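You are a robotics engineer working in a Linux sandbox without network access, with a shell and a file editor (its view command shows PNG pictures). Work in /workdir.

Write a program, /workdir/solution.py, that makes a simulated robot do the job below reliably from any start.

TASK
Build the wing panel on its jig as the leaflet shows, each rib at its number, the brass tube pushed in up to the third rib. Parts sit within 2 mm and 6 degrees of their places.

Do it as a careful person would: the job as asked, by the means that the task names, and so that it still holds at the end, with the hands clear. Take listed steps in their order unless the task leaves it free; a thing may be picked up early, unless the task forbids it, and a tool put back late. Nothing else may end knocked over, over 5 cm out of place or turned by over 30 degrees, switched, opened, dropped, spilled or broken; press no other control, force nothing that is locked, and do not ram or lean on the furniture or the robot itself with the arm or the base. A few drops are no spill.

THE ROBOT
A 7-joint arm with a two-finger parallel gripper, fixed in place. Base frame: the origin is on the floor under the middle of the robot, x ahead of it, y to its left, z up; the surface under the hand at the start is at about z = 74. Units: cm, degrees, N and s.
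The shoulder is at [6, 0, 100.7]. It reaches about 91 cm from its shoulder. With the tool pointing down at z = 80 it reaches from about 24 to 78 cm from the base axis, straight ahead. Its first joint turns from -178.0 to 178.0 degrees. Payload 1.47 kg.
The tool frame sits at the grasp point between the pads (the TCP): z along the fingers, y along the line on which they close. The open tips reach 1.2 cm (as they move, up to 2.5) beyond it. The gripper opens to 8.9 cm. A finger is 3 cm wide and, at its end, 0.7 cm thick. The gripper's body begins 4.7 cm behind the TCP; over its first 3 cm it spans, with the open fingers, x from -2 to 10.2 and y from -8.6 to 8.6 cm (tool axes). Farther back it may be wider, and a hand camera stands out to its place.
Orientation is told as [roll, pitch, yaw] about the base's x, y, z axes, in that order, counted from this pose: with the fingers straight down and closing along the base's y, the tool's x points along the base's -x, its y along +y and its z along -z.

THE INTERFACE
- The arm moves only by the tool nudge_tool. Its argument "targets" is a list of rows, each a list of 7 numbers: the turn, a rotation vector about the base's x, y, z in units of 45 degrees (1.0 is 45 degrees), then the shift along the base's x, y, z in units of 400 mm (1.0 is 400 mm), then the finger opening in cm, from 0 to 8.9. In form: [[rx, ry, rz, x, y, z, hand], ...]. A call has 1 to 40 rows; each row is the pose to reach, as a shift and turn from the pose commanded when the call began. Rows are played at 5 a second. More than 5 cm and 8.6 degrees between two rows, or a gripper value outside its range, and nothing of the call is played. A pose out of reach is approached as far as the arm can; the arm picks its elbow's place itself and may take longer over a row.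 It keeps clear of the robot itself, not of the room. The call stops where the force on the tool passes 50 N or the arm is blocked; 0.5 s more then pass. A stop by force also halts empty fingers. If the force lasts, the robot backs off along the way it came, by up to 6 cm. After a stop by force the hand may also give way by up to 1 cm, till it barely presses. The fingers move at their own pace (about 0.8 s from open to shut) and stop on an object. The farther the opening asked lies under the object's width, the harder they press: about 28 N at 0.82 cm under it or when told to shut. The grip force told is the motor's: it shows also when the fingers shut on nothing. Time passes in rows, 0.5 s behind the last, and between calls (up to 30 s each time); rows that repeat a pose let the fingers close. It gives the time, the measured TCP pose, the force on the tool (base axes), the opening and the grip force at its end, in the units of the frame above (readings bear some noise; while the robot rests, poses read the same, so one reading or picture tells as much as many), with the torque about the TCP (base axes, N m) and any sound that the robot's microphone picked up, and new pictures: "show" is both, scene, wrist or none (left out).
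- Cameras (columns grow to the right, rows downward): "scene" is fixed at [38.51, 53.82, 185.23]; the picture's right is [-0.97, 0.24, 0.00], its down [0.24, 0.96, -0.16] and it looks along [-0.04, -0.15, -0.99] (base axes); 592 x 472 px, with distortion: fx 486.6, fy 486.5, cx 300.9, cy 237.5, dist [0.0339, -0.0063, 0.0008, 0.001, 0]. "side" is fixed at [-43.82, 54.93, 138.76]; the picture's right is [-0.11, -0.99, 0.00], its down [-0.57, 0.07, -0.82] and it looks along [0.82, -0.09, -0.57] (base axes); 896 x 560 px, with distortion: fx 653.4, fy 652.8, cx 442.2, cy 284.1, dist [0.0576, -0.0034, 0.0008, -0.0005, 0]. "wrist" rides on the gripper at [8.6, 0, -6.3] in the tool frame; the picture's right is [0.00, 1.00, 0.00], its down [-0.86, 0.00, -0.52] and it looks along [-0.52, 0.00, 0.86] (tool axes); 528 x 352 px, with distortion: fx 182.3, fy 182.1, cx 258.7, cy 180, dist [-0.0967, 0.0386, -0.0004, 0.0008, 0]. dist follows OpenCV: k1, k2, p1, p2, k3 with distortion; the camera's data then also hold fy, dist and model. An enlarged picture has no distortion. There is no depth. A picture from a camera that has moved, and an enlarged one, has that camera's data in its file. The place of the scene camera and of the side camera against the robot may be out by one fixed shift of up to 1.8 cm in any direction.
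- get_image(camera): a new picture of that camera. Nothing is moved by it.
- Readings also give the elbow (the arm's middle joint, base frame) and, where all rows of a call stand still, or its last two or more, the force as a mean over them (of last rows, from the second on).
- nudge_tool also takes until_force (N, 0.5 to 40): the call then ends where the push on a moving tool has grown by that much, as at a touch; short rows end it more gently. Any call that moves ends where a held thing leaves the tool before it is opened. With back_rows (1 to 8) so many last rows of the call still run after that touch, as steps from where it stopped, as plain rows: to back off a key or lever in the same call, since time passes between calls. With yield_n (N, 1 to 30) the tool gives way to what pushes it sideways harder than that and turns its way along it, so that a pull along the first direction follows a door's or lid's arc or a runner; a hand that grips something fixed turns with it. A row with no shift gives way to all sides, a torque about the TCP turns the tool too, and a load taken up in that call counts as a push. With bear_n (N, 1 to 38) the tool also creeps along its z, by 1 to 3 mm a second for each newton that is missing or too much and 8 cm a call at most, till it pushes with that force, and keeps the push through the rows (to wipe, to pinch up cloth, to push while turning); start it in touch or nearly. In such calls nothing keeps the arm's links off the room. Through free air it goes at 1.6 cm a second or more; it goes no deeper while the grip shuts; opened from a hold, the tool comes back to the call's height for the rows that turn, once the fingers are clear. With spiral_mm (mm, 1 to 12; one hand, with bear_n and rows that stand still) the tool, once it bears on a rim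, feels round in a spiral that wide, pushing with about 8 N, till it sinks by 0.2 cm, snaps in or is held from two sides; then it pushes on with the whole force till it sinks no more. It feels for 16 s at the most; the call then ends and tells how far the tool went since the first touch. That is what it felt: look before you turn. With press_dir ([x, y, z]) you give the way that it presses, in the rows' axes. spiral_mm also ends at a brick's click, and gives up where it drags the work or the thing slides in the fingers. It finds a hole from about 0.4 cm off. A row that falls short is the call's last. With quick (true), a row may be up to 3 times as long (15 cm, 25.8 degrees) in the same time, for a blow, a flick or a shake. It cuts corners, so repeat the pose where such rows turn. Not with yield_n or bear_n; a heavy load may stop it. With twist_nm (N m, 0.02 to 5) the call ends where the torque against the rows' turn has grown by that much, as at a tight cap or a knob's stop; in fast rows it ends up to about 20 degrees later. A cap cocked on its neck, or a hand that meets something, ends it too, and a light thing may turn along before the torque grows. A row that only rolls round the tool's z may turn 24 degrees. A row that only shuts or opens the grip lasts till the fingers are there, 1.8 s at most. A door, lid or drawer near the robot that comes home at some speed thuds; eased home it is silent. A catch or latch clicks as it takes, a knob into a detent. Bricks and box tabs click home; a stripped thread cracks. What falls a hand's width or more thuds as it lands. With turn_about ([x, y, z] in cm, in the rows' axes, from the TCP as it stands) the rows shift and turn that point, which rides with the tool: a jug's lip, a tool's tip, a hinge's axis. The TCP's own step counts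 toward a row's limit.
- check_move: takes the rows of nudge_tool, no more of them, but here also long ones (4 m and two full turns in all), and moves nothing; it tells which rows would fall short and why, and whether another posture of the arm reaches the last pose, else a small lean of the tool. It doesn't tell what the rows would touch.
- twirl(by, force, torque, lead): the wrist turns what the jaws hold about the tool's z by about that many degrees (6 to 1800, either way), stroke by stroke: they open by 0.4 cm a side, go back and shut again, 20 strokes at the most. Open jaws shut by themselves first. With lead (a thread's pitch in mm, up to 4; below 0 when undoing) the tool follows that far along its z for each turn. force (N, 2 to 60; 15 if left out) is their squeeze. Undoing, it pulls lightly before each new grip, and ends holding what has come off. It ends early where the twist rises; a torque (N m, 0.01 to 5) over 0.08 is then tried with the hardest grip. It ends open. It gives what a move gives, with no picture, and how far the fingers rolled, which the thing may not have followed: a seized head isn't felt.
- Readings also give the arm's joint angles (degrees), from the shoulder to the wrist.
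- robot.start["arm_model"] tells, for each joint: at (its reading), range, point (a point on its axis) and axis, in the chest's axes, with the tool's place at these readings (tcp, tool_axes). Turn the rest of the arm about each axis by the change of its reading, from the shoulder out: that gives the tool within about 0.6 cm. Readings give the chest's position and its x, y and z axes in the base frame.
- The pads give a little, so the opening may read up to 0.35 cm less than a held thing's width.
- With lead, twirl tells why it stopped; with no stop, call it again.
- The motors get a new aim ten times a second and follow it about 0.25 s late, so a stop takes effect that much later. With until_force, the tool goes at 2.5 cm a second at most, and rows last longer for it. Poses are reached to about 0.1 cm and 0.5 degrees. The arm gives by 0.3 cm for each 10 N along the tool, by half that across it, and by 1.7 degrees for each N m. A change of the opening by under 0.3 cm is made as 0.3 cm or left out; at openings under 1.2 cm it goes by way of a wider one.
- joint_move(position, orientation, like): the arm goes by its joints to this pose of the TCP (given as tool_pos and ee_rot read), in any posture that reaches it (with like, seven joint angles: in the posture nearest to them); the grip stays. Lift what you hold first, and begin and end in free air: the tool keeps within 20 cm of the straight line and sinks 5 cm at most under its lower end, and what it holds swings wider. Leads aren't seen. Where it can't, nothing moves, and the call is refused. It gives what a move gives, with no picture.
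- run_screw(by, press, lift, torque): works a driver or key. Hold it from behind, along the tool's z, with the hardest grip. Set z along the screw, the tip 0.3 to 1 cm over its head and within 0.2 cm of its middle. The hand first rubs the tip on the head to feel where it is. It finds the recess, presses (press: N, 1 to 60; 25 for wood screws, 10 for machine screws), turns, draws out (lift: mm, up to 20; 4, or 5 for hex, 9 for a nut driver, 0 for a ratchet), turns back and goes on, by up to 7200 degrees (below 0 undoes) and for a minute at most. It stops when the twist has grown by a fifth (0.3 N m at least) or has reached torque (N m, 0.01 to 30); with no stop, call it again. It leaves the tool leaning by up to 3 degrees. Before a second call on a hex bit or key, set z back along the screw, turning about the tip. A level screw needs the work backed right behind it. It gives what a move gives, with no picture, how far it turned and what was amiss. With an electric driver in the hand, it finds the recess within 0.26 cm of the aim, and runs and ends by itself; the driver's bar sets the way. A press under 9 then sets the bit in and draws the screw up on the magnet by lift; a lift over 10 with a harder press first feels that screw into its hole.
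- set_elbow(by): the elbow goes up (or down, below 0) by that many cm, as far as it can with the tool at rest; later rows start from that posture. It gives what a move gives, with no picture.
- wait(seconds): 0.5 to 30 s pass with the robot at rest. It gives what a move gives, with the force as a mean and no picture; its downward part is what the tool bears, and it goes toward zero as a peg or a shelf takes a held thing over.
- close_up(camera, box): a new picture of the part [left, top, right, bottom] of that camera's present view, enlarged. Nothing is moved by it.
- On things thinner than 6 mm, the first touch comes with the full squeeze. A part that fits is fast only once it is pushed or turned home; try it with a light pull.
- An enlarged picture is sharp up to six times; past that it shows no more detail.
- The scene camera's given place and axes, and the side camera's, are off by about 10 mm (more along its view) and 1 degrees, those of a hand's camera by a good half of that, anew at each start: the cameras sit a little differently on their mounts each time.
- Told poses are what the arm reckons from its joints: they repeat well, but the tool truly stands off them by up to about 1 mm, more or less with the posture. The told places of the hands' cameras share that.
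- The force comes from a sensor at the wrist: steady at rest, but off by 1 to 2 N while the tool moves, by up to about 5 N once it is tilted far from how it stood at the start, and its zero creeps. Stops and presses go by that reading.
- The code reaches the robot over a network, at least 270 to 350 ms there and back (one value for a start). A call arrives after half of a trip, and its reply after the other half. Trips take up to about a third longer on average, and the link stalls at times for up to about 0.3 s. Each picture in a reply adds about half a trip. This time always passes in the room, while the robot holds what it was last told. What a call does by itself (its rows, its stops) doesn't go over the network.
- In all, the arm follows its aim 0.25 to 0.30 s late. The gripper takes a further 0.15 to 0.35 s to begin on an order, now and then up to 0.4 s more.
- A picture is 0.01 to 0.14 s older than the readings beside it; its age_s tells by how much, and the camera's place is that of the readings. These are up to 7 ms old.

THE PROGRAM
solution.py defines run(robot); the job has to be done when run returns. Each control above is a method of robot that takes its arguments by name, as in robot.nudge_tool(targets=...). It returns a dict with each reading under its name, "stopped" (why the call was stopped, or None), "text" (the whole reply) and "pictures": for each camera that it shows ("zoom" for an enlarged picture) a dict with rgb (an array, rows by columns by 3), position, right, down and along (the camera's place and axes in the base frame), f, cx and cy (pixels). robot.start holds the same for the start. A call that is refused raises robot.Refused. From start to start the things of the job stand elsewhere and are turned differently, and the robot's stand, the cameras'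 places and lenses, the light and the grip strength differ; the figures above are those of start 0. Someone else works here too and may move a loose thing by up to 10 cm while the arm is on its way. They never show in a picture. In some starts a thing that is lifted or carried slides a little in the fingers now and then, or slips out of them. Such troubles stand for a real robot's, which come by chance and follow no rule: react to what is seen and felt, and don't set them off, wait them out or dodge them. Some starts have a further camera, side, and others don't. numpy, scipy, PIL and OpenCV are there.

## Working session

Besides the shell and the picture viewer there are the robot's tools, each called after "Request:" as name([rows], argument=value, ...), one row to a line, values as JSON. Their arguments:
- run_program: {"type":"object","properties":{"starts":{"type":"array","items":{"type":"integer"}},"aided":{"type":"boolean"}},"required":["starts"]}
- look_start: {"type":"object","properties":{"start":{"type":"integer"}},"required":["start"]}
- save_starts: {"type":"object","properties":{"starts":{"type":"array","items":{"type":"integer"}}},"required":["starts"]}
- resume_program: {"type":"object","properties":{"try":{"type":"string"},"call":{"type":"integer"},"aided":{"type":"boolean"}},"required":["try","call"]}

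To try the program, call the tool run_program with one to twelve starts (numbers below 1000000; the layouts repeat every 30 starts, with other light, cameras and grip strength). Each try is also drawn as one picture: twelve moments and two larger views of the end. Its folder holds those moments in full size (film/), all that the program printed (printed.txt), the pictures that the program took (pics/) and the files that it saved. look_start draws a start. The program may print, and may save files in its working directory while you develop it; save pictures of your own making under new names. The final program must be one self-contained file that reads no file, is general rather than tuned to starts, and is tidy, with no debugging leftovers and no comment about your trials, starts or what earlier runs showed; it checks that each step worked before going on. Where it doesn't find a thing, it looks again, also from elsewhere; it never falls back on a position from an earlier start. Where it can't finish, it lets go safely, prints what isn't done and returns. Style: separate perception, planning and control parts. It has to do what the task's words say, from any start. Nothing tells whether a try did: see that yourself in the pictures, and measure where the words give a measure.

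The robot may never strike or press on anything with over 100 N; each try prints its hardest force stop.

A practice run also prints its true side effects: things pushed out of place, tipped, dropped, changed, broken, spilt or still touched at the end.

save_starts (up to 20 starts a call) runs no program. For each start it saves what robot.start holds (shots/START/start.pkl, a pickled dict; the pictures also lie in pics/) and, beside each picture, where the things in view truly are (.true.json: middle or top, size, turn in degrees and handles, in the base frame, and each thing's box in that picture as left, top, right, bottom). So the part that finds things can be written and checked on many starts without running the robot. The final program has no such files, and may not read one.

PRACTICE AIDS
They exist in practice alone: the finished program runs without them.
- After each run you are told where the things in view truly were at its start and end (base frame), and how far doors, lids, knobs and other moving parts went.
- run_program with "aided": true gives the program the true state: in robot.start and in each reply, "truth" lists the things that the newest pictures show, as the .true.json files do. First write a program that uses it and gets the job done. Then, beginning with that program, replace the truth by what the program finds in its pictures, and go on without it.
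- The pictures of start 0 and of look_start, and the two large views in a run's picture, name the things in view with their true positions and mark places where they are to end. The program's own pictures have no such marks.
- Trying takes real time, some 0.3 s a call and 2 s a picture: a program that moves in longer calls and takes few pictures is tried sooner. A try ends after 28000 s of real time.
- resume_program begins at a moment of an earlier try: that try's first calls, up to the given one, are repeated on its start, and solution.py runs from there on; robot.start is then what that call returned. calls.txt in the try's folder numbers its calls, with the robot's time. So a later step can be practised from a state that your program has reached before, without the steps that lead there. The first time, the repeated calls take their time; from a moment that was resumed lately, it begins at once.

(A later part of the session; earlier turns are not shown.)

```bash
cd /workdir; cat src/20_kit.py; cat dev/hook.py dev/full.py dev/slide.py dev/seg.sh
```

```text
# ======================================================================================
# The kit and the gripper
# ======================================================================================

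MAT_HEIGHT = 75.5        # the mat over the floor, as a first guess
TABLE_Z = -1.5
BENCH_END = 57.0
JIG_TOP = 1.6
SLOT_FLOOR = 2.6         # the ribs and the lower spar rest at this height
SPAR_LINE = 3.3
RIB_PITCH = 4.5
RIB_THICKNESS = 0.3
STAND_FLOOR = 0.6
STAND_TOP = 1.2
STAND_WIDTH = 1.36
STAND_LINE = 2.0         # where the ribs' spar notches lie in their stands
STANDS = [side * (25.5 + 5.2 * k) for side in (-1, 1) for k in range(4)]
RACK_TOP = 1.2
FINGER_WIDTH = 3.1
WIDE_OPEN = 8.9
CRADLE = (-32.0, -11.0, 1.4)
TUBE_HOLE = (-1.6, 1.1)
FRONT_NOTCH, MAIN_NOTCH, REAR_NOTCH, MOUNT_NOTCH = (-3.1, 1.5), (0.0, 1.82), (4.2, 1.0), (2.1, 1.22)


def station(index):
    return (index - 3.5) * RIB_PITCH


def rib_tail(index):
    return 12.5 - 0.75 * index


def fork(middle, slot, width, foot, floor, top, flare=0.15):
    """The outline of a block with a flared slot."""
    half = [(slot / 2, floor), (slot / 2, top - 0.25), (slot / 2 + flare, top), (width / 2, top), (width / 2, foot)]
    return [(middle + u, v) for u, v in half] + [(middle - u, v) for u, v in reversed(half)]


def rib_shape(index):
    """A rib; its origin is the middle of the lower spar notch's mouth."""
    tail = rib_tail(index)
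    aft = np.linspace(0, 1, 11)
    crest = np.vstack([[(-4.0, 1.69), (-3.3, 2.03), (-2.4, 2.21), (-1.4, 2.35)], np.c_[aft * tail, 2.4 - 2 * aft ** 1.72]])

    def top(y):
        return np.interp(y, *crest.T)

    notches = [(*FRONT_NOTCH, 0.54), (*MAIN_NOTCH, 0.64), (*REAR_NOTCH, 0.54)]
    if index in (3, 4):
        notches.append((*MOUNT_NOTCH, 2.04))
    back = [[tuple(corner)] for corner in crest if all(abs(corner[0] - y) > width / 2 + 0.11 for y, _, width in notches)]
    for y, floor, width in notches:
        walls = []
        for side in (-1, 1):
            wall, lip = y + side * width / 2, y + side * (width / 2 + 0.1)
            flared = side * y <= 0
            rim = [(lip, top(lip)), (wall, top(lip) - 0.17)] if flared else [(wall, top(wall))]
            walls += (rim + [(wall, floor)])[::-side]
        back.append(walls)
    belly = [(tail, 0), (0.42, 0), (0.32, 0.15), (0.32, 0.6), (-0.32, 0.6), (-0.32, 0.15), (-0.42, 0),
             (-3.9, 0), (-4.4, 0.25), (-4.6, 0.75), (-4.35, 1.35)]
    holes = [circle(*TUBE_HOLE, 0.35, 28)] if index < 2 else []
    outline = belly + [corner for piece in sorted(back) for corner in piece]
    return Shape([Prism("yzx", outline, -RIB_THICKNESS / 2, RIB_THICKNESS / 2, holes)], 0.15)


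def rod_shape(side):
    return Shape([Prism("yzx", oblong(-side / 2, side / 2, -side / 2, side / 2), -18, 18)], 0.15)


def mount_shape():
    """The mount; its origin is the middle of its bounding box, like the servo's."""
    window = [oblong(-1.18, 1.18, -0.63, 0.63)]
    return Shape([Prism("xyz", oblong(-2.6, 2.6, -1, 1), 0.25, 0.55, window),
                  Prism("xyz", oblong(-2.05, 2.05, -1, 1), -0.55, 0.25, window)], 0.1)


def servo_shape():
    """The servo, with its hub toward +x."""
    case = [block(-1.15, 1.15, -0.48, 0.48, -1.24, 0.88), block(-1.03, 1.03, -0.6, 0.6, -1.24, 0.88),
            block(-1.03, 1.03, -0.48, 0.48, -1.4, 1.0)]
    labels, flange = block(-0.91, 0.91, -0.605, 0.605, -1.21, -0.2), block(-1.6, 1.6, -0.55, 0.55, 0.03, 0.18)
    hub = [Prism("xyz", circle(0.5, 0, 0.51), 1.0, 1.26), Prism("xyz", circle(0.5, 0, 0.58), 1.26, 1.36)]
    return Shape([*case, labels, flange, *hub], 0.08)


def jig_shape():
    prisms = [block(-19.5, 19.5, -3.5, 16.5, 0, JIG_TOP)]
    for index in range(8):
        clip = fork(station(index), 0.34, 1.34, JIG_TOP, SLOT_FLOOR, 3.3)
        for y in (SPAR_LINE - 3.8, SPAR_LINE + rib_tail(index) - 1.4):
            prisms.append(Prism("xzy", clip, y - 0.5, y + 0.5))
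    for side in (-1, 1):
        prisms.append(Prism("yzx", fork(SPAR_LINE, 0.64, 1.44, JIG_TOP, SLOT_FLOOR, 3.3), side * 16.9, side * 17.9))
        prisms.append(Prism("xyz", oblong(side * 18.3 - 0.25, side * 18.3 + 0.25, 2.58, 4.02), JIG_TOP, 3.27))
    return Shape(prisms, 0.25)


def stands_shape():
    """The ribs' stands, the rods' rack and the tube's cradle."""
    prisms = [Prism("xzy", fork(x, 0.36, STAND_WIDTH, 0, STAND_FLOOR, STAND_TOP), y - 0.6, y + 0.6)
              for x in STANDS for y in (-1.0, 7.6)]
    prisms += [block(x - 0.6, x + 0.6, -16.4, -4.8, 0, RACK_TOP) for x in (-13, 13)]
    prisms += [Prism("yzx", fork(-11, 0.66, 1.44, 0, 1.1, 1.55), x - 0.4, x + 0.4) for x in (-36, -28)]
    return Shape(prisms, 0.3)


JIG = jig_shape()
STAND_SET = stands_shape()
BOARD = Shape([block(-45, 45, -17, 17, TABLE_Z, 0)], 0.5)
TABLE = Shape([block(-80, 80, -18.5, 50, TABLE_Z - 3, TABLE_Z)], 5.0)
KEEP_OUT = Shape([Prism("yzx", [(19, TABLE_Z), (32, 30), (45, 30), (45, TABLE_Z)], -25, 26),      # the leaflet
                  block(36, 62, 19, 46, TABLE_Z, 8)], 1.0)                                       # the rag
FURNITURE = [(shape, np.eye(4)) for shape in (JIG, STAND_SET, BOARD, TABLE, KEEP_OUT)]


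def ground_height(x, y):
    on_board = (np.abs(x) < 45) & (np.abs(y) < 17)
    on_jig = (np.abs(x) < 19.5) & (np.abs(y - 6.5) < 10)
    return np.where(on_jig, JIG_TOP, np.where(on_board, 0.0, TABLE_Z))


def finger_reach(opening):
    """How far the finger tips reach beyond the grasp point."""
    return float(np.interp(opening, (0, 1, 2, 3.5, 5, 7, 8.9), (2.5, 2.55, 2.57, 2.52, 2.35, 1.92, 1.2)))


def finger_shape():
    """One finger; its origin is the middle of the pad's front edge, and y points outward."""
    backing = [(0.7, 0), (1.35, -1.2), (1.35, -4.2), (0.7, -4.2)]
    knuckle = [(0.35, -3.9), (1.65, -3.9), (1.9, -4.7), (4.6, -5.8), (4.6, -7.4), (0.35, -7.4)]
    pad = block(-FINGER_WIDTH / 2, FINGER_WIDTH / 2, 0, 0.7, -5.3, 0)
    return Shape([pad, Prism("yzx", backing, -1.15, 1.15), Prism("yzx", knuckle, -1.7, 1.7)], 0.2)


FINGER = finger_shape()
PALM = Shape([block(-2, 2.6, -5, 5, -11, -4.7), block(-5, 5, -5, 5, -22, -9), block(2.6, 10.2, -2, 2, -12, -7.5)], 1.0)
CAMERA_BODY = Shape([block(7, 10.2, -2.2, 2.2, -9, -4.7)], 1.0)


def finger_bodies(tool, opening):
    return [(FINGER, tool @ turn("z", angle) @ shift(0, opening / 2, finger_reach(opening))) for angle in (0, 180)]


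def gripper_bodies(tool, opening):
    return finger_bodies(tool, opening) + [(PALM, tool), (CAMERA_BODY, tool)]


RODS = ("spar", "stringer")
LONG = (*RODS, "tube")
SMALL = ("mount", "servo")
WOODEN = ("rib", "spar", "mount")


@dataclass(eq=False)
class Part:
    name: str
    kind: str
    shape: Shape
    seat: np.ndarray            # where it is to end
    pose: np.ndarray = None     # where it was last seen, if it isn't in the fingers
    trace: np.ndarray = None    # the pose at which to look first when it is missing
    done: bool = False
    visited: tuple = ()         # the poses from which it has been picked up


def surroundings(parts, without=None):
    """All that stands on the table, as far as it is known."""
    return FURNITURE + [(part.shape, part.pose) for part in parts if part is not without and part.pose is not None]


def make_parts():
    """The parts in the leaflet's order."""
    def on_ribs(x, spot, lift):
        return shift(x, SPAR_LINE + spot[0], SLOT_FLOOR + spot[1] + lift)

    spar, stringer = rod_shape(0.6), rod_shape(0.5)
    tube = Shape([Prism("yzx", circle(0, 0, 0.3, 24), -6, 6)], 0.15)
    ribs = [Part(f"rib W{k + 1}", "rib", rib_shape(k), on_ribs(station(k), (0, 0), 0)) for k in range(8)]
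    return [Part("lower spar", "spar", spar, on_ribs(0, (0, 0), 0.3)), *ribs,
            Part("servo mount", "mount", mount_shape(), on_ribs(0, MOUNT_NOTCH, -0.25)),
            Part("servo", "servo", servo_shape(), on_ribs(0, MOUNT_NOTCH, 0.28)),
            Part("rear stringer", "stringer", stringer, on_ribs(0, REAR_NOTCH, 0.25)),
            Part("front stringer", "stringer", stringer, on_ribs(0, FRONT_NOTCH, 0.25)),
            Part("upper spar", "spar", spar, on_ribs(0, MAIN_NOTCH, 0.3)),
            Part("joiner tube", "tube", tube, on_ribs(station(2) - RIB_THICKNESS / 2 - 6, TUBE_HOLE, 0))]



# ---------------- development harness (not part of the final program)
import pickle as _pk, os as _os, sys as _sys, time as _time
np.set_printoptions(suppress=True, linewidth=220, precision=2)
_seen = []
def watch(truth):
    if _job is None or _job.pilot.planner.shoulder is None: return
    for t in truth:
        if not all(k in t for k in ('size', 'tilt', 'centre')) or t['name'] in ('wing board',): continue
        c = np.array(t['centre'], float); L = round(max(t['size']), 1)
        same = [o for o in _seen if o['name'] == t['name'] and abs(o['L'] - L) < .35]
        o = min(same, key=lambda o: np.linalg.norm(o['c'] - c), default=None)
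        if o is None or (len(same) < 2 and ('spar' in t['name'] or 'stringer' in t['name']) and np.linalg.norm(o['c'] - c) > 1.5 and sum(x['name'] == t['name'] for x in truth) > 1):
            _seen.append(dict(name=t['name'], L=L, c=c, tilt=t['tilt'])); continue
        d = np.linalg.norm(o['c'] - c)
        if d > .135 or abs(o['tilt'] - t['tilt']) >= 2:
            B = inverse(_job.pilot.arm.board)
            if not _job.pilot.held or (d < 1.0 and _job.pilot.held.kind != 'tube') or (t['name'] != 'joiner tube' and _job.pilot.held.kind == 'tube'): dbg('  WATCH', t['name'], L, carry(B, o['c']).round(2), '->', carry(B, c).round(2), 'tilt', o['tilt'], '->', t['tilt'])
            o.update(c=c, tilt=t['tilt'])
_job = None
class Spy:
    def __init__(s, robot, n=0):
        s._r = robot; s.start = robot.start; s.Refused = robot.Refused; s.n = n; s.clock = 0; s.last = None; s.truth = None
    def __getattr__(s, name):
        f = getattr(s._r, name)
        def call(**kw):
            s.n += 1; r = f(**kw); s.clock = r.get('clock', s.clock)
            if 'tool_pos' in r: s.last = {k: v for k, v in r.items() if k != 'pictures'}
            if r.get('truth'): s.truth = r['truth']; watch(r['truth'])
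            for l in r['text'].split('\n'):
                if ('stopped' in l and 'as much as was asked' not in l) or 'sound' in l or 'heard' in l or ('reach' in l and 'every row' not in l) or 'fall short' in l: dbg('  !!', l[:200])
            return r
        return call
_log = open('debug.txt', 'w'); _spy = None; _fits = []
def dbg(*a): print(f'[{_spy.n if _spy else 0}]', *a, file=_log, flush=True)
_print = print
def print(*a, **k):
    if 'file' in k or str(a[0]).startswith(('undone', 'GAVE', 'Stopped')): _print(*a, **k)
    if 'file' not in k: dbg('PRINT', *a)
def _pv(v):
    if not hasattr(v, 'vid'):
        _pv.k = getattr(_pv, 'k', 0) + 1; v.vid = _pv.k
        _os.makedirs('views', exist_ok=True); cv2.imwrite(f'views/{v.vid}.png', v.image.astype(np.uint8), [cv2.IMWRITE_PNG_COMPRESSION, 1])
    d = {k: x for k, x in v.__dict__.items() if k not in ('image', 'screens')}
    d['screens'] = [(_sn(s), f) for s, f in v.screens]
    return d
_names = {}
def _sn(s):
    for k, x in globals().items():
        if x is s: return k
    return _names.get(id(s), '?')
_fit0 = fit_shape; _quiet = 0
def fit_shape(views, shape, guess, spread, bodies=(), **kw):
    f = _fit0(views, shape, guess, spread, bodies, **kw); fr = _sys._getframe(1); who = fr.f_code.co_name
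    if who == '<genexpr>': who = fr.f_back.f_code.co_name
    if who in ('fit_widening', 'fit_ends'): who = who[4:8] + '/' + fr.f_back.f_back.f_code.co_name
    if not _quiet and who not in ('find_jig', 'name_ribs', 'best_pose', 'fit_apart', '<listcomp>', 'max'):
        _fits.append(dict(who=who, views=[_pv(v) for v in views], shape=_sn(shape), guess=guess, spread=spread, bodies=[(_sn(s), x) for s, x in bodies], pose=f.pose))
        dbg(f'  fit#{len(_fits)-1}', who, _sn(shape), 'd', step_of(inverse(guess) @ f.pose), 'm', round(f.match, 2), f.count)
    return f
_lo0 = locate
def locate(views, part, guess, bodies):
    global _quiet
    t = _time.process_time(); _quiet += 1
    try: f = _lo0(views, part, guess, bodies)
    finally: _quiet -= 1
    _fits.append(dict(who='locate', views=[_pv(v) for v in views], shape=_sn(part.shape), part=part.name, guess=guess, spread=None, bodies=[(_sn(s), x) for s, x in bodies], pose=guess if f is None else f))
    dbg(f'  fit#{len(_fits)-1} locate', part.name, 'guess', step_of(guess).round(1), '->', None if f is None else step_of(f).round(1), 't', round(_time.process_time() - t, 1)); return f
_si0 = Silhouettes.__init__
def _si(s, views, part, bodies):
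    if not _quiet:
        _fits.append(dict(who='search', views=[_pv(v) for v in views], part=part.name, bodies=[(_sn(x), y) for x, y in bodies])); dbg(f'  fit#{len(_fits)-1} search', part.name)
    _si0(s, views, part, bodies)
Silhouettes.__init__ = _si
_fo0 = Arm.follow
def _follow(s, poses, stride=4.0, guard=None, rest=1, **kw):
    r = _fo0(s, poses, stride, guard, rest, **kw)
    if (guard and not r) or np.abs(s.force).max() > 3: dbg('  move', 'ok' if r else 'TOUCH', 'at', s.tool[:3, 3], 'togo', poses[-1][:3, 3] - s.tool[:3, 3], 'f', s.force.round(1), 'w', s.width)
    return r
Arm.follow = _follow
_co0 = Fitter.carry_out
def _carry_out(s, m):
    t = m.grasp.tool(m.part.pose)
    dbg('MOVE', m.part.name, m.action if m.action == 'seat' else f'{m.action} to {step_of(m.target).round(1)}', 'from', step_of(m.part.pose).round(1), 'grip', m.grasp.grip[:3, 3].round(1), 'hd', round(split_heading(t)[0]), 'tilt', split_heading(t)[1].round(), 'op', round(m.opening, 1))
    return _co0(s, m)
Fitter.carry_out = _carry_out
_in0 = Job.advance
def _advance(s, part):
    checkpoint(s, f'{s.parts.index(part)}_{s.steps[part]}'); dbg('==', part.name, 'step', s.steps[part], 'clock', _spy.clock, 'cpu', round(_time.process_time()), 'joints', np.round(s.pilot.arm.joints)); _in0(s, part)
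Job.advance = _advance
_su0 = Scout.survey
def _survey(s):
    checkpoint(_job, 'cal'); _su0(s); show_state(_job)
Scout.survey = _survey
def checkpoint(job, tag):
    a = job.pilot.arm; p = job.pilot
    _pk.dump(dict(n=_spy.n, start={k: v for k, v in _spy.start.items()} if tag == 'cal' or not _os.path.exists('cp_cal.pkl') else 'cp_cal', board=a.board, aim=a._aim, opening=a.opening, mount=p.eye.mount, last=_spy.last,
                  parts=[(x.pose, x.trace, x.done) for x in job.parts], held=job.parts.index(p.held) if p.held else None, hold=p.hold, shaken=job.shaken, biases=job.fitter.biases), open(f'cp_{tag}.pkl', 'wb'))
    _pk.dump(_fits, open('fits.pkl', 'wb'))
    with open('cps.txt', 'a') as f: f.write(f'{tag} {_spy.n}\n')
def make_job(robot, cp=None):
    global _spy, _job
    _spy = Spy(robot)
    if cp:
        d = _pk.load(open('/workdir/runs/' + cp + '.pkl', 'rb')); _spy.n = d['n']
        _spy.start = _pk.load(open('/workdir/runs/' + cp.split('/')[0] + '/cp_cal.pkl', 'rb'))['start'] if d['start'] == 'cp_cal' else d['start']
    job = _job = Job(_spy); p = job.pilot
    for x in job.parts: _names.setdefault(id(x.shape), x.name)
    if cp:
        p.set_board(d['board']); p.arm._aim = d['aim']; p.arm.opening = d['opening']; p.eye.mount = d['mount']
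        p.arm._read(d['last']); _spy.last = d['last']
        for x, v in zip(job.parts, d['parts']): x.pose, x.trace, x.done = v
        job.shaken, job.fitter.biases = d['shaken'], d['biases']
        if d['held'] is not None: p.held, p.hold = job.parts[d['held']], d['hold']
    return job
def show_state(job):
    p = job.pilot
    dbg('board', step_of(p.arm.board), 'mount', step_of(inverse(p.eye.told_mount) @ p.eye.mount), 'shoulder', p.planner.shoulder)
    dbg('   ', *[f'{x.name}: {None if x.pose is None else step_of(x.pose).round(1)[:6 if x.kind in SMALL else 2]};' for x in job.parts])
def guarded(job, f):
    try: f()
    except Trouble as t: print('Stopped', t)
    except Exception:
        import traceback; dbg(traceback.format_exc()); _print('CRASH', traceback.format_exc()[-100:])
    finally: checkpoint(job, 'end')
    print('undone:', [x.name for x in job.parts if not x.done][:4])
_ho0 = hole_offset
def hole_offset(*a):
    r = _ho0(*a); dbg('  HOLE', r); return r
_bu0 = Fitter.butt
def _butt(s, t):
    r = _bu0(s, t); dbg('  BUTT', round(r, 3)); return r
Fitter.butt = _butt
_sl0 = Fitter.is_slotted
def _slotted(s, g):
    r = _sl0(s, g); dbg('  SLOTTED', r); return r
Fitter.is_slotted = _slotted
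def run(robot):
    job = make_job(robot)
    guarded(job, lambda: (job.build(), job.withdraw()))
# pretends that parts have slid in the fingers, by raising the believed hold
_start = int(_os.getcwd().split('start')[-1]); _rng = np.random.default_rng(_start)
_sl = {p.name: float(_rng.uniform(.4, 1.2)) for p in make_parts() if p.kind != 'tube'}
_se0 = Fitter.seat
def _seat(s, target):
    d = _sl.pop(s.pilot.held.name, 0); dbg('FORCED slide', round(d, 2))
    s.pilot.hold = inverse(s.arm.tool) @ raised(s.arm.tool @ s.pilot.hold, d)
    return _se0(s, target)
Fitter.seat = _seat
#!/bin/bash
# seg.sh RUN "from-regex" "to-regex"
grep -v WATCH /workdir/runs/$1/debug.txt | awk -v a="$2" -v b="$3" '$0~a{p=1} p&&$0~b{exit} p' | grep -v jig_offset | grep -v "inspected OK" | grep -v "would fall short" | awk '/==|TRUTH|PRINT|!!|MOVE|locate|search|TOUCH|FORCED|HOLE|SLOTTED|BUTT|Error|File/' | sed -E 's/ +/ /g; s/\[ /[/g; s/ \]/]/g; s/\. /. /g; s/ cpu [0-9]+//; s/\(1 is at the shoulder\)//; s/; another posture.*//; s/row ([0-9]+, )+/row /' | cut -c1-${W:-170}
```

```bash
cd /workdir; cat dev/aid.py; W=170 dev/seg.sh 024_start65 "== servo mount step 1" "== rear stringer step 1" | head -70
```

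```text
# logs the truth beside what the program believes; changes nothing
_TN={'rib':'panel rib','spar':'spruce spar','stringer':'carbon stringer','mount':'servo mount','servo':'aileron servo','tube':'joiner tube'}
def true_of(job, part, frame):
    c=carry(job.pilot.arm.board@frame,(part.shape.least+part.shape.most)/2); L=np.ptp(part.shape.corners,axis=0).max()
    T=[t for t in (_spy.truth or []) if t['name']==_TN[part.kind] and abs(max(t['size'])-L)<.35]
    if not T: return None,None
    t=min(T,key=lambda t:np.linalg.norm(t['centre']-c))
    return (np.array(t['centre'])-c)@(job.pilot.arm.board@frame)[:3,:3],t
def _tell(tag, part, frame):
    if frame is None: frame=part.seat; tag+=' (lost)'
    d,t=true_of(_job,part,frame)
    if d is not None: dbg('  TRUTH',tag,part.name,d.round(2),'tilt',t['tilt'],'yaw',t['yaw'],'ft',t['foot_top_z'],'at',carry(inverse(_job.pilot.arm.board),t['centre']).round(1))
def _wrap(cls,name,after):
    f=getattr(cls,name)
    def g(s,*a):
        try: return f(s,*a)
        finally: after(s,*a)
    setattr(cls,name,g)
_wrap(Fitter,'grip',lambda s,m:s.pilot.held and _tell('gripped',s.pilot.held,s.arm.tool@s.pilot.hold))
_wrap(Pilot,'jig_offset',lambda s:s.held and _tell('in hand',s.held,s.arm.tool@s.hold))
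_wrap(Fitter,'sight_closely',lambda s,p:_tell('sighted',p,p.pose))
_wrap(Scout,'examine',lambda s,p,g:_tell('examined',p,p.pose))
_wrap(Scout,'inspect',lambda s,ps:[_tell('inspected '+('OK' if p.done else 'BAD'),p,p.pose) for p in ps])
STEPS_PER_PART=12
[364] == servo mount step 1 clock 712.8 joints [36. 24. 24. 99. -18. 72. -23.]
[391] == servo mount step 2 clock 754.3 joints [18. 11. 40. 119. -9. 52. -103.]
[392] MOVE servo mount seat from [35.5 -6.9 0.6 -0.1 0.1 39.9] grip [-0. -0. 2.5] hd -140 tilt [-0. 0. 0.] op 3.3
[394] TRUTH sighted servo mount [-0.07 0.05 0.02] tilt 0 yaw -5.0 ft [75.5, 76.6] at [35.4 -6.9 0.6]
[402] TRUTH gripped servo mount [-0.07 -0.04 0.12] tilt 1 yaw -5.0 ft [75.5, 76.7] at [35.5 -7. 0.7]
[403] FORCED slide 0.41
[406] TRUTH in hand servo mount [-0.01 -0.08 -0.36] tilt 1 yaw -45.0 ft [81.7, 82.9] at [-0. 5.3 6.9]
[410] move TOUCH at [0.02 5.4 6.73] togo [0.05 0.01 -2.11] f [-0.6 -0.6 0.5] w 2.0
[412] move TOUCH at [0.05 5.58 6.92] togo [-0.03 0.17 0.06] f [-0.8 -1.5 0.1] w 2.0
[413] move TOUCH at [0.05 5.28 7.04] togo [-0.04 -0.23 -0.06] f [-1. 1.3 0.1] w 2.0
[415] SLOTTED True
[423] == servo step 1 clock 817.9 joints [52. 38. 27. 80. -20. 81. -8.]
[424] MOVE servo seat from [44.9 -4.4 1.4 0.2 -0.1 36.] grip [-0. -0. 2.8] hd -144 tilt [0. -0. 0.] op 2.5
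[426] TRUTH sighted servo [0. 0.05 0.11] tilt 0 yaw -9.0 ft [75.5, 78.3] at [44.9 -4.4 1.5]
[434] TRUTH gripped servo [0. -0.03 0.11] tilt 1 yaw -9.0 ft [75.5, 78.3] at [44.9 -4.4 1.5]
[435] FORCED slide 0.65
[438] TRUTH in hand servo [0.05 -0.07 -0.58] tilt 1 yaw -45.0 ft [81.5, 84.4] at [0.1 5.4 7.5]
[442] move TOUCH at [0.08 5.39 6.96] togo [-0. 0.03 -1.66] f [-0.9 -0.5 0.] w 1.2
[444] SLOTTED False
[449] move TOUCH at [0.1 5.37 6.93] togo [-0.03 -0.04 -1.63] f [-0.5 -0.2 0.5] w 1.2
[454] move TOUCH at [-0.1 5.49 8.19] togo [0.1 -0.08 -2.89] f [-0.6 -0.4 -0.6] w 1.2
[459] move TOUCH at [0.14 5.42 8.3] togo [0.01 -0.01 -3.] f [-0.3 -0.4 -0.1] w 1.2
[464] move TOUCH at [-0.02 5.3 6.95] togo [0.02 0.03 -1.65] f [-0.4 -0.4 0.4] w 1.2
[469] move TOUCH at [0.11 5.39 8.24] togo [0.04 -0.06 -2.94] f [-0.8 -0.7 -0.2] w 1.2
[474] move TOUCH at [0.05 5.52 8.19] togo [0.02 -0.03 -2.89] f [-1. -0.3 -0.1] w 1.2
[479] move TOUCH at [-0.08 5.54 8.19] togo [0.07 -0.05 -2.89] f [-0.4 -0.4 -0.4] w 1.2
[484] move TOUCH at [0.12 5.56 6.92] togo [0.04 -0.06 -1.62] f [-0.8 -0.6 0.6] w 1.2
[489] move TOUCH at [0.08 5.25 8.32] togo [-0.01 0. -3.02] f [-0.7 -0.1 -0.7] w 1.2
[494] move TOUCH at [0. 5.36 6.95] togo [-0.01 -0.11 -1.65] f [-1.1 0.1 0.] w 1.2
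[499] move TOUCH at [0.11 5.28 6.93] togo [0.04 -0.03 -1.63] f [-1.4 0.6 0.8] w 1.2
[504] move TOUCH at [-0.1 5.49 8.72] togo [0.02 -0.08 -3.42] f [-0.8 -0.4 -0.1] w 1.2
[509] move TOUCH at [0.15 5.43 8.53] togo [0.08 -0.02 -3.23] f [-0.6 -0.4 -0.4] w 1.2
[514] move TOUCH at [-0.12 5.29 8.69] togo [0.03 0.04 -3.39] f [-0.8 -0.5 -0.1] w 1.2
[519] move TOUCH at [0.16 5.3 7.33] togo [0.07 0.03 -2.03] f [-0.6 -0.6 0.6] w 1.2
[524] move TOUCH at [0.03 5.58 8.71] togo [0.04 -0.01 -3.41] f [-0.4 -0.4 -0.2] w 1.2
[529] move TOUCH at [-0.12 5.46 8.71] togo [0.04 0.04 -3.41] f [-0.6 -0.3 0.] w 1.2
[530] PRINT servo: it did not go in
[536] move TOUCH at [32.97 -10.05 4.23] togo [0.08 0.05 -1.66] f [-0.6 -0.4 0.3] w 1.2
[538] SLOTTED False
[543] move TOUCH at [33.15 -10.04 4.23] togo [-0.02 0.04 -1.66] f [-0.8 0.1 0.2] w 1.2
[548] move TOUCH at [32.92 -9.93 4.24] togo [0.05 -0.07 -1.67] f [-0.6 0.2 -0.4] w 1.2
[553] move TOUCH at [33.25 -10.07 4.21] togo [-0.04 0.07 -1.64] f [-0.6 -0.3 0.3] w 1.2
[558] move TOUCH at [32.89 -10.01 4.23] togo [0. 0.01 -1.66] f [-1.1 -0.2 -0.4] w 1.2
[563] move TOUCH at [33.06 -9.99 4.22] togo [-0.01 -0.01 -1.65] f [-0.4 -0.3 -0.5] w 1.2
[564] == servo step 2 clock 1056.2 joints [6. -1. 18. 151. 1. 30. -112.]
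[571] fit#95 locate servo guess [33. -10. 2.1 0. 0.4 -0.3] -> [33. -10. 1.4 0.3 0.1 -0.3] t 7.9
[571] TRUTH examined servo [-0.03 -0.02 0.12] tilt 0 yaw -45.0 ft [75.5, 78.3] at [33. -10. 1.5]
[598] TRUTH inspected BAD rib W4 [-0.07 0.03 0.09] tilt 3 yaw -46.0 ft [78.1, 81.3] at [-2.2 6.1 4.3]
[598] TRUTH inspected BAD rib W5 [-0.09 0.01 0.08] tilt 3 yaw -48.0 ft [78.1, 81.3] at [2.5 5.7 4.3]
[598] TRUTH inspected BAD servo mount [-0.05 0.04 0.01] tilt 3 yaw -45.0 ft [78.8, 80.0] at [0.2 5.4 4.]
[605] TRUTH inspected BAD servo mount [-0.04 0.06 0.05] tilt 3 yaw -45.0 ft [78.8, 80.0] at [0.2 5.4 4.]
[611] TRUTH inspected BAD rib W5 [-0.08 0.02 0.12] tilt 3 yaw -48.0 ft [78.1, 81.3] at [2.5 5.7 4.3]
[617] TRUTH inspected BAD rib W4 [0.23 0.38 0.47] tilt 3 yaw -46.0 ft [78.1, 81.3] at [-2.2 6.1 4.3]
[617] == servo mount step 3 clock 1156.9 joints [40. 51. 55. 71. -40. 92. 3.]
[618] MOVE servo mount lay to [33. -15. 0.6 0. -0.1 -0.] from [0.2 5.3 3.9 3.1 -0.1 -0.1] grip [0. 0. 2.2] hd 180 tilt [3. -0. 0.] op 3.3
[620] TRUTH sighted servo mount [-0.09 -0.02 0.02] tilt 3 yaw -45.0 ft [78.8, 80.0] at [0.2 5.4 4.]
[628] TRUTH gripped servo mount [-0.09 -0.05 0.02] tilt 3 yaw -45.0 ft [78.8, 80.0] at [0.2 5.4 4.]
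[635] move TOUCH at [33.02 -15. 2.74] togo [-0. 0. -1.05] f [-0.7 -0.3 0.1] w 2.0
[645] fit#129 locate servo mount guess [33. -15. 0.6 -0.1 -0.3 -0.] -> [32.9 -15. 0.7 -0.3 -0.1 -0.] t 6.8
[645] TRUTH examined servo mount [-0.14 -0.02 -0.08] tilt 0 yaw -45.0 ft [75.5, 76.6] at [32.8 -15. 0.6]
[645] == rib W5 step 2 clock 1212.7 joints [20. -18. 1. 157. 0. 40. 65.]
[672] == rib W5 step 3 clock 1260.2 joints [9. 13. 48. 119. -12. 53. -100.]
[673] MOVE rib W5 lay to [25.5 2. 0.6 0. 0. 0.] from [2.4 3.3 2.9 3. 0.3 -2.6] grip [0. 3.2 2.9] hd 87 tilt [0. 0. 0.] op 1.6
[676] TRUTH sighted rib W5 [-0.05 -0.01 0.12] tilt 3 yaw -48.0 ft [78.1, 81.3] at [2.5 5.7 4.3]
[682] TRUTH gripped rib W5 [0.03 0.06 0.12] tilt 4 yaw -48.0 ft [78.1, 81.3] at [2.5 5.8 4.3]
[685] !! stopped in row 11: the held thing left the tool; the commanded pose is now the measured one
[685] PRINT rib W5: it slipped out of the fingers
[685] == rib W4 step 2 clock 1288.6 joints [18. 15. 22. 118. -8. 51. -1.]
[691] fit#148 locate rib W5 guess [25.5 1.9 0. 0.2 -0.1 -0.] -> [23.4 2. 0.1 0.1 44.6 -0.5] t 7.3
[691] TRUTH examined rib W5 [-0.06 -0.01 0.11] tilt 44 yaw -45.0 ft [75.5, 77.4] at [24.3 4.5 1.1]
```

```bash
cd /workdir; W=170 dev/seg.sh 024_start67 "== servo mount step 1" "== joiner tube step 1" | grep -v "^\[[0-9]*\] !! stopped" | head -120
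```

```text
[351] == servo mount step 1 clock 640.4 joints [29. 31. 22. 90. -22. 74. -32.]
[378] == servo mount step 2 clock 682.1 joints [7. 21. 40. 109. -16. 56. -110.]
[379] MOVE servo mount seat from [24.1 -8.9 0.6 -0.1 0.2 34.2] grip [-0. -0. 2.5] hd -146 tilt [-0. 0. 0.] op 3.3
[381] TRUTH sighted servo mount [0.11 0.02 0.08] tilt 0 yaw -11.0 ft [75.5, 76.6] at [24.2 -8.8 0.7]
[389] TRUTH gripped servo mount [0.11 -0.01 0.18] tilt 0 yaw -11.0 ft [75.5, 76.6] at [24.2 -8.8 0.8]
[390] FORCED slide 1.13
[393] TRUTH in hand servo mount [0.1 0.06 -1.01] tilt 0 yaw -45.0 ft [81.6, 82.7] at [0.1 5.4 6.8]
[397] move TOUCH at [-0.1 5.44 6.78] togo [0.01 0. -2.87] f [-0.4 0.3 0.9] w 1.99
[399] move TOUCH at [-0.08 5.61 7.02] togo [-0.03 0.18 0.01] f [-0.4 -1.2 0.2] w 1.99
[400] move TOUCH at [-0.09 5.32 7.08] togo [-0.01 -0.22 -0.05] f [-0.3 1.6 0.3] w 1.99
[402] move TOUCH at [-0.1 5.46 6.78] togo [-0. -0.01 -0.75] f [-0.3 0.4 0.9] w 1.99
[402] SLOTTED True
[410] TRUTH inspected BAD servo mount [-0.01 0.2 0.2] tilt 10 yaw -45.0 ft [78.5, 80.5] at [-0.1 5.6 4.2]
[410] == servo mount step 3 clock 743.5 joints [42. 39. 27. 79. -23. 81. -18.]
[411] MOVE servo mount seat from [-0. 5.4 4. -0.2 -10.2 0.5] grip [-0. -0. 2.5] hd -180 tilt [-0. -10. 0.] op 3.3
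[413] TRUTH sighted servo mount [0.01 0.16 0.17] tilt 10 yaw -45.0 ft [78.5, 80.5] at [-0.1 5.6 4.2]
[421] TRUTH gripped servo mount [-0.01 0.02 0.07] tilt 9 yaw -45.0 ft [78.5, 80.4] at [-0.1 5.4 4.1]
[422] FORCED slide 0
[425] TRUTH in hand servo mount [-0.01 0.06 0.1] tilt 1 yaw -45.0 ft [82.2, 83.4] at [0.1 5.4 7.5]
[429] move TOUCH at [-0.07 5.42 7.4] togo [0.04 0.01 -2.31] f [-0.2 0.1 0.4] w 1.99
[431] SLOTTED False
[436] move TOUCH at [0.01 5.49 6.94] togo [0.04 -0.06 -1.85] f [0.2 0.2 0.5] w 1.99
[438] move TOUCH at [0.06 5.69 7.15] togo [-0.05 0.14 0.04] f [-0.4 -1.3 0.3] w 1.99
[439] move TOUCH at [0.04 5.35 7.26] togo [-0.03 -0.21 -0.07] f [-0.4 1.6 0.6] w 1.99
[441] SLOTTED True
[449] == servo step 1 clock 810.4 joints [42. 38. 27. 79. -23. 80. -18.]
[476] == servo step 2 clock 851.5 joints [4. 23. 44. 108. -19. 56. -108.]
[477] MOVE servo seat from [22.3 8.1 1.4 0.1 -0.3 -77.3] grip [-0. -0. 2.8] hd 103 tilt [-0. -0. 0.] op 2.5
[479] TRUTH sighted servo [-0.14 0.05 0.2] tilt 0 yaw -122.0 ft [75.5, 78.3] at [22.3 8.3 1.6]
[487] TRUTH gripped servo [-0.19 0.02 0.2] tilt 3 yaw -122.0 ft [75.5, 78.4] at [22.3 8.3 1.6]
[488] FORCED slide 0.58
[491] TRUTH in hand servo [-0. -0.01 -0.34] tilt 3 yaw -45.0 ft [81.6, 84.5] at [0.1 5.4 7.8]
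[495] move TOUCH at [-0.07 5.41 8.27] togo [0.03 0.01 -2.86] f [-0.3 0.7 0.6] w 1.2
[497] SLOTTED False
[502] move TOUCH at [-0.02 5.54 6.95] togo [-0.02 -0.04 -1.54] f [-0.1 -0.2 1.2] w 1.2
[504] move TOUCH at [-0.05 5.75 7.14] togo [0.03 0.14 0.06] f [0.1 -1.6 0.8] w 1.2
[505] move TOUCH at [0. 5.38 7.23] togo [-0.02 -0.19 -0.03] f [-0.2 1.1 0.9] w 1.2
[507] move TOUCH at [-0.03 5.56 6.94] togo [0.01 -0.01 -0.74] f [-0.2 -0.1 1.2] w 1.2
[507] SLOTTED True
[515] == rear stringer step 1 clock 927.0 joints [42. 38. 27. 79. -22. 81. -18.]
[516] MOVE rear stringer seat from [-0. -5.8 1.4 -0. 0.1 0.1] grip [4.5 -0. 1.7] hd -180 tilt [-0. 0. 0.] op 1.4
[519] TRUTH sighted rear stringer [0.04 0.19 0.17] tilt 0 yaw -45.0 ft [76.7, 77.2] at [0. -5.7 1.6]
[527] TRUTH gripped rear stringer [0.04 0.11 0.27] tilt 0 yaw -46.0 ft [76.7, 77.2] at [0. -5.7 1.7]
[528] FORCED slide 0.41
[530] PRINT rear stringer: it slipped out of the fingers
[530] == rear stringer step 2 clock 951.0 joints [13. 4. 40. 135. -4. 42. -79.]
[536] fit#123 locate rear stringer guess [0. -5.8 0.3 0.2 0.1 -0.4] -> [0.1 -5.9 1.5 0. 0.2 -1.1] t 8.1
[536] TRUTH examined rear stringer [0.21 0.14 0.04] tilt 0 yaw -46.0 ft [76.7, 77.2] at [0.3 -5.8 1.6]
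[563] == rear stringer step 3 clock 1009.9 joints [-14. 36. 68. 107. -38. 63. -96.]
[564] MOVE rear stringer seat from [0.1 -5.9 1.5 0. 0.2 -1.1] grip [-4.5 -0. 1.7] hd 179 tilt [0. 0. 0.] op 1.4
[567] TRUTH sighted rear stringer [0.21 0.1 0.06] tilt 0 yaw -46.0 ft [76.7, 77.2] at [0.3 -5.8 1.6]
[575] TRUTH gripped rear stringer [0.14 0.05 0.16] tilt 0 yaw -46.0 ft [76.7, 77.2] at [0.2 -5.9 1.7]
[576] FORCED slide 0
[579] TRUTH in hand rear stringer [0.14 0.04 0.16] tilt 0 yaw -45.0 ft [83.0, 83.6] at [0.1 7.6 8.]
[583] move TOUCH at [-4.71 7.52 5.62] togo [0.06 0.01 -1.03] f [0.1 -0.1 1.9] w 0.48
[597] == front stringer step 1 clock 1075.2 joints [24. 46. 33. 68. -22. 87. 10.]
[598] MOVE front stringer seat from [-0. -8.9 1.4 0. 0.1 0.] grip [-0. -0. 1.7] hd -180 tilt [-0. 0. 0.] op 1.8
[601] TRUTH sighted front stringer [0.02 0.17 0.17] tilt 0 yaw -45.0 ft [76.7, 77.2] at [0. -8.8 1.6]
[608] TRUTH gripped front stringer [0.02 0.03 0.27] tilt 0 yaw -45.0 ft [76.7, 77.2] at [0. -8.9 1.7]
[609] FORCED slide 1.05
[612] TRUTH in hand front stringer [0.06 0. -0.79] tilt 0 yaw -45.0 ft [82.8, 83.3] at [0. 0.3 7.7]
[616] move TOUCH at [-0.14 0.33 6.06] togo [0.08 -0.08 -1.95] f [-0. -0.3 1.6] w 0.48
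[618] move TOUCH at [-0.1 0.42 6.26] togo [-0.04 0.27 0.05] f [0.1 -1.1 1.1] w 0.48
[619] move TOUCH at [-0.07 0.22 6.37] togo [-0.07 -0.24 -0.06] f [-0.4 0.9 0.9] w 0.48
[621] move TOUCH at [-0.19 0.32 6.08] togo [0.05 0.01 -0.77] f [-0.1 -0.3 1.4] w 0.48
[621] SLOTTED True
[635] TRUTH inspected BAD front stringer [0.01 0.22 0.11] tilt 0 yaw -45.0 ft [79.6, 80.1] at [-0.1 0.4 4.5]
[635] == front stringer step 2 clock 1140.0 joints [11. 32. 40. 94. -19. 78. 12.]
[636] MOVE front stringer seat from [-0.2 0.2 4.4 0. 0.1 -0.2] grip [-0. -0. 1.7] hd 180 tilt [0. 0. 0.] op 1.1
[639] TRUTH sighted front stringer [0.04 0.13 0.12] tilt 0 yaw -45.0 ft [79.6, 80.1] at [-0.1 0.4 4.5]
[647] TRUTH gripped front stringer [0.04 0.12 0.22] tilt 0 yaw -45.0 ft [79.6, 80.1] at [-0.1 0.4 4.6]
[648] FORCED slide 0
[651] TRUTH in hand front stringer [0.02 0.07 0.18] tilt 0 yaw -46.0 ft [83.1, 83.7] at [0. 0.3 8.1]
[655] move TOUCH at [0.01 0.31 6.11] togo [-0.05 -0.09 -1.] f [-0.1 -0.2 1.8] w 0.48
[669] == upper spar step 1 clock 1198.8 joints [9. 34. 44. 92. -21. 79. 13.]
[696] == upper spar step 2 clock 1239.0 joints [-16. 38. 71. 108. -41. 64. -94.]
[697] MOVE upper spar seat from [-0. -15.1 1.5 -0. 0. 0.] grip [4.5 -0. 1.7] hd -180 tilt [-0. 0. 0.] op 1.9
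[700] TRUTH sighted upper spar [-0.01 0.12 0.2] tilt 0 yaw -45.0 ft [76.7, 77.3] at [0. -15. 1.7]
[708] TRUTH gripped upper spar [-0.01 0.02 0.2] tilt 0 yaw -45.0 ft [76.7, 77.3] at [0. -15.1 1.7]
[709] FORCED slide 1.08
[712] TRUTH in hand upper spar [0. 0.09 -0.82] tilt 0 yaw -45.0 ft [82.7, 83.3] at [0. 3.4 7.7]
[716] move TOUCH at [4.44 3.35 6.35] togo [0.01 0.01 -2.] f [0.1 0.1 2.1] w 0.59
[718] SLOTTED False
[721] move TOUCH at [4.41 3.28 6.92] togo [0.04 0. -2.57] f [0.1 -0.1 1.9] w 0.59
[726] move TOUCH at [4.42 3.42 6.33] togo [0.02 0.02 -1.98] f [0.1 -0.3 2.] w 0.59
[731] move TOUCH at [4.39 3.31 6.84] togo [0.05 -0.11 -2.49] f [0.2 0.2 1.7] w 0.59
[736] move TOUCH at [4.36 3.53 6.85] togo [0.08 -0.01 -2.5] f [0.1 0.1 1.4] w 0.59
[740] move TOUCH at [4.35 3.14 6.9] togo [0.09 -0.02 -2.55] f [-0.1 0.4 1.9] w 0.59
[745] move TOUCH at [4.41 3.65 6.89] togo [0.04 -0.05 -2.54] f [-0.1 -0.2 1.6] w 0.59
[750] move TOUCH at [4.47 3.15 6.92] togo [-0.03 -0.1 -2.57] f [0.1 0.2 1.7] w 0.59
[755] move TOUCH at [4.44 3.79 6.89] togo [0.01 -0.11 -2.54] f [0.2 -0.1 1.7] w 0.59
[756] PRINT upper spar: it did not go in
[762] move TOUCH at [37.46 -9.97 2.64] togo [0.03 -0.03 -0.96] f [0.3 -0. 1.6] w 0.59
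[763] == upper spar step 3 clock 1359.2 joints [-41. 30. 52. 126. -36. 40. -99.]
[770] fit#207 locate upper spar guess [33. -10. 2. -0. -0.4 -0.] -> [33.1 -10.1 0.4 0. 0.5 -0.3] t 4.9
[770] TRUTH examined upper spar [-0.11 0.22 0.12] tilt 0 yaw -45.0 ft [75.5, 76.1] at [33. -9.9 0.5]
[799] == upper spar step 4 clock 1424.2 joints [10. 20. 38. 109. -15. 55. -111.]
[800] MOVE upper spar lay to [0. -12.2 1.5 0. 0. 0.] from [33.1 -10.1 0.4 0. 0.5 -0.3] grip [-11.7 0. 2.7] hd 180 tilt [-0. -20. 0.] op 1.2
[803] TRUTH sighted upper spar [-0.01 0.14 0.13] tilt 0 yaw -45.0 ft [75.5, 76.1] at [33. -9.9 0.5]
[811] TRUTH gripped upper spar [0.06 0.11 0.13] tilt 0 yaw -45.0 ft [75.5, 76.2] at [33. -10. 0.5]
[818] move TOUCH at [-11.73 -12.15 4.39] togo [-0. -0.05 -1.14] f [0.1 0.1 1.6] w 0.59
[826] fit#236 locate upper spar guess [0. -12.1 1.7 -0. -0.2 -0.] -> [-0.2 -12.2 1.6 -0. -0.1 -0.1] t 1.3
[826] TRUTH examined upper spar [0.15 0.2 0.09] tilt 0 yaw -45.0 ft [76.7, 77.3] at [0. -12. 1.7]
[826] == upper spar step 5 clock 1481.5 joints [-10. -28. 65. 142. 31. 55. 78.]
[827] MOVE upper spar seat from [-0.2 -12.2 1.6 -0. -0.1 -0.1] grip [4.5 -0. 1.7] hd 180 tilt [-0. -0. 0.] op 1.9
[831] TRUTH sighted upper spar [0.16 0.22 0.11] tilt 0 yaw -45.0 ft [76.7, 77.3] at [0. -12. 1.7]
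[839] TRUTH gripped upper spar [0.16 0.09 0.11] tilt 0 yaw -45.0 ft [76.7, 77.3] at [0. -12.2 1.7]
[840] FORCED slide 0
[843] TRUTH in hand upper spar [0.09 0.1 0.14] tilt 0 yaw -45.0 ft [83.1, 83.7] at [0.1 3.4 8.1]
[847] move TOUCH at [4.42 3.35 6.43] togo [0.06 0. -1.02] f [0.4 0.4 1.6] w 0.59
```

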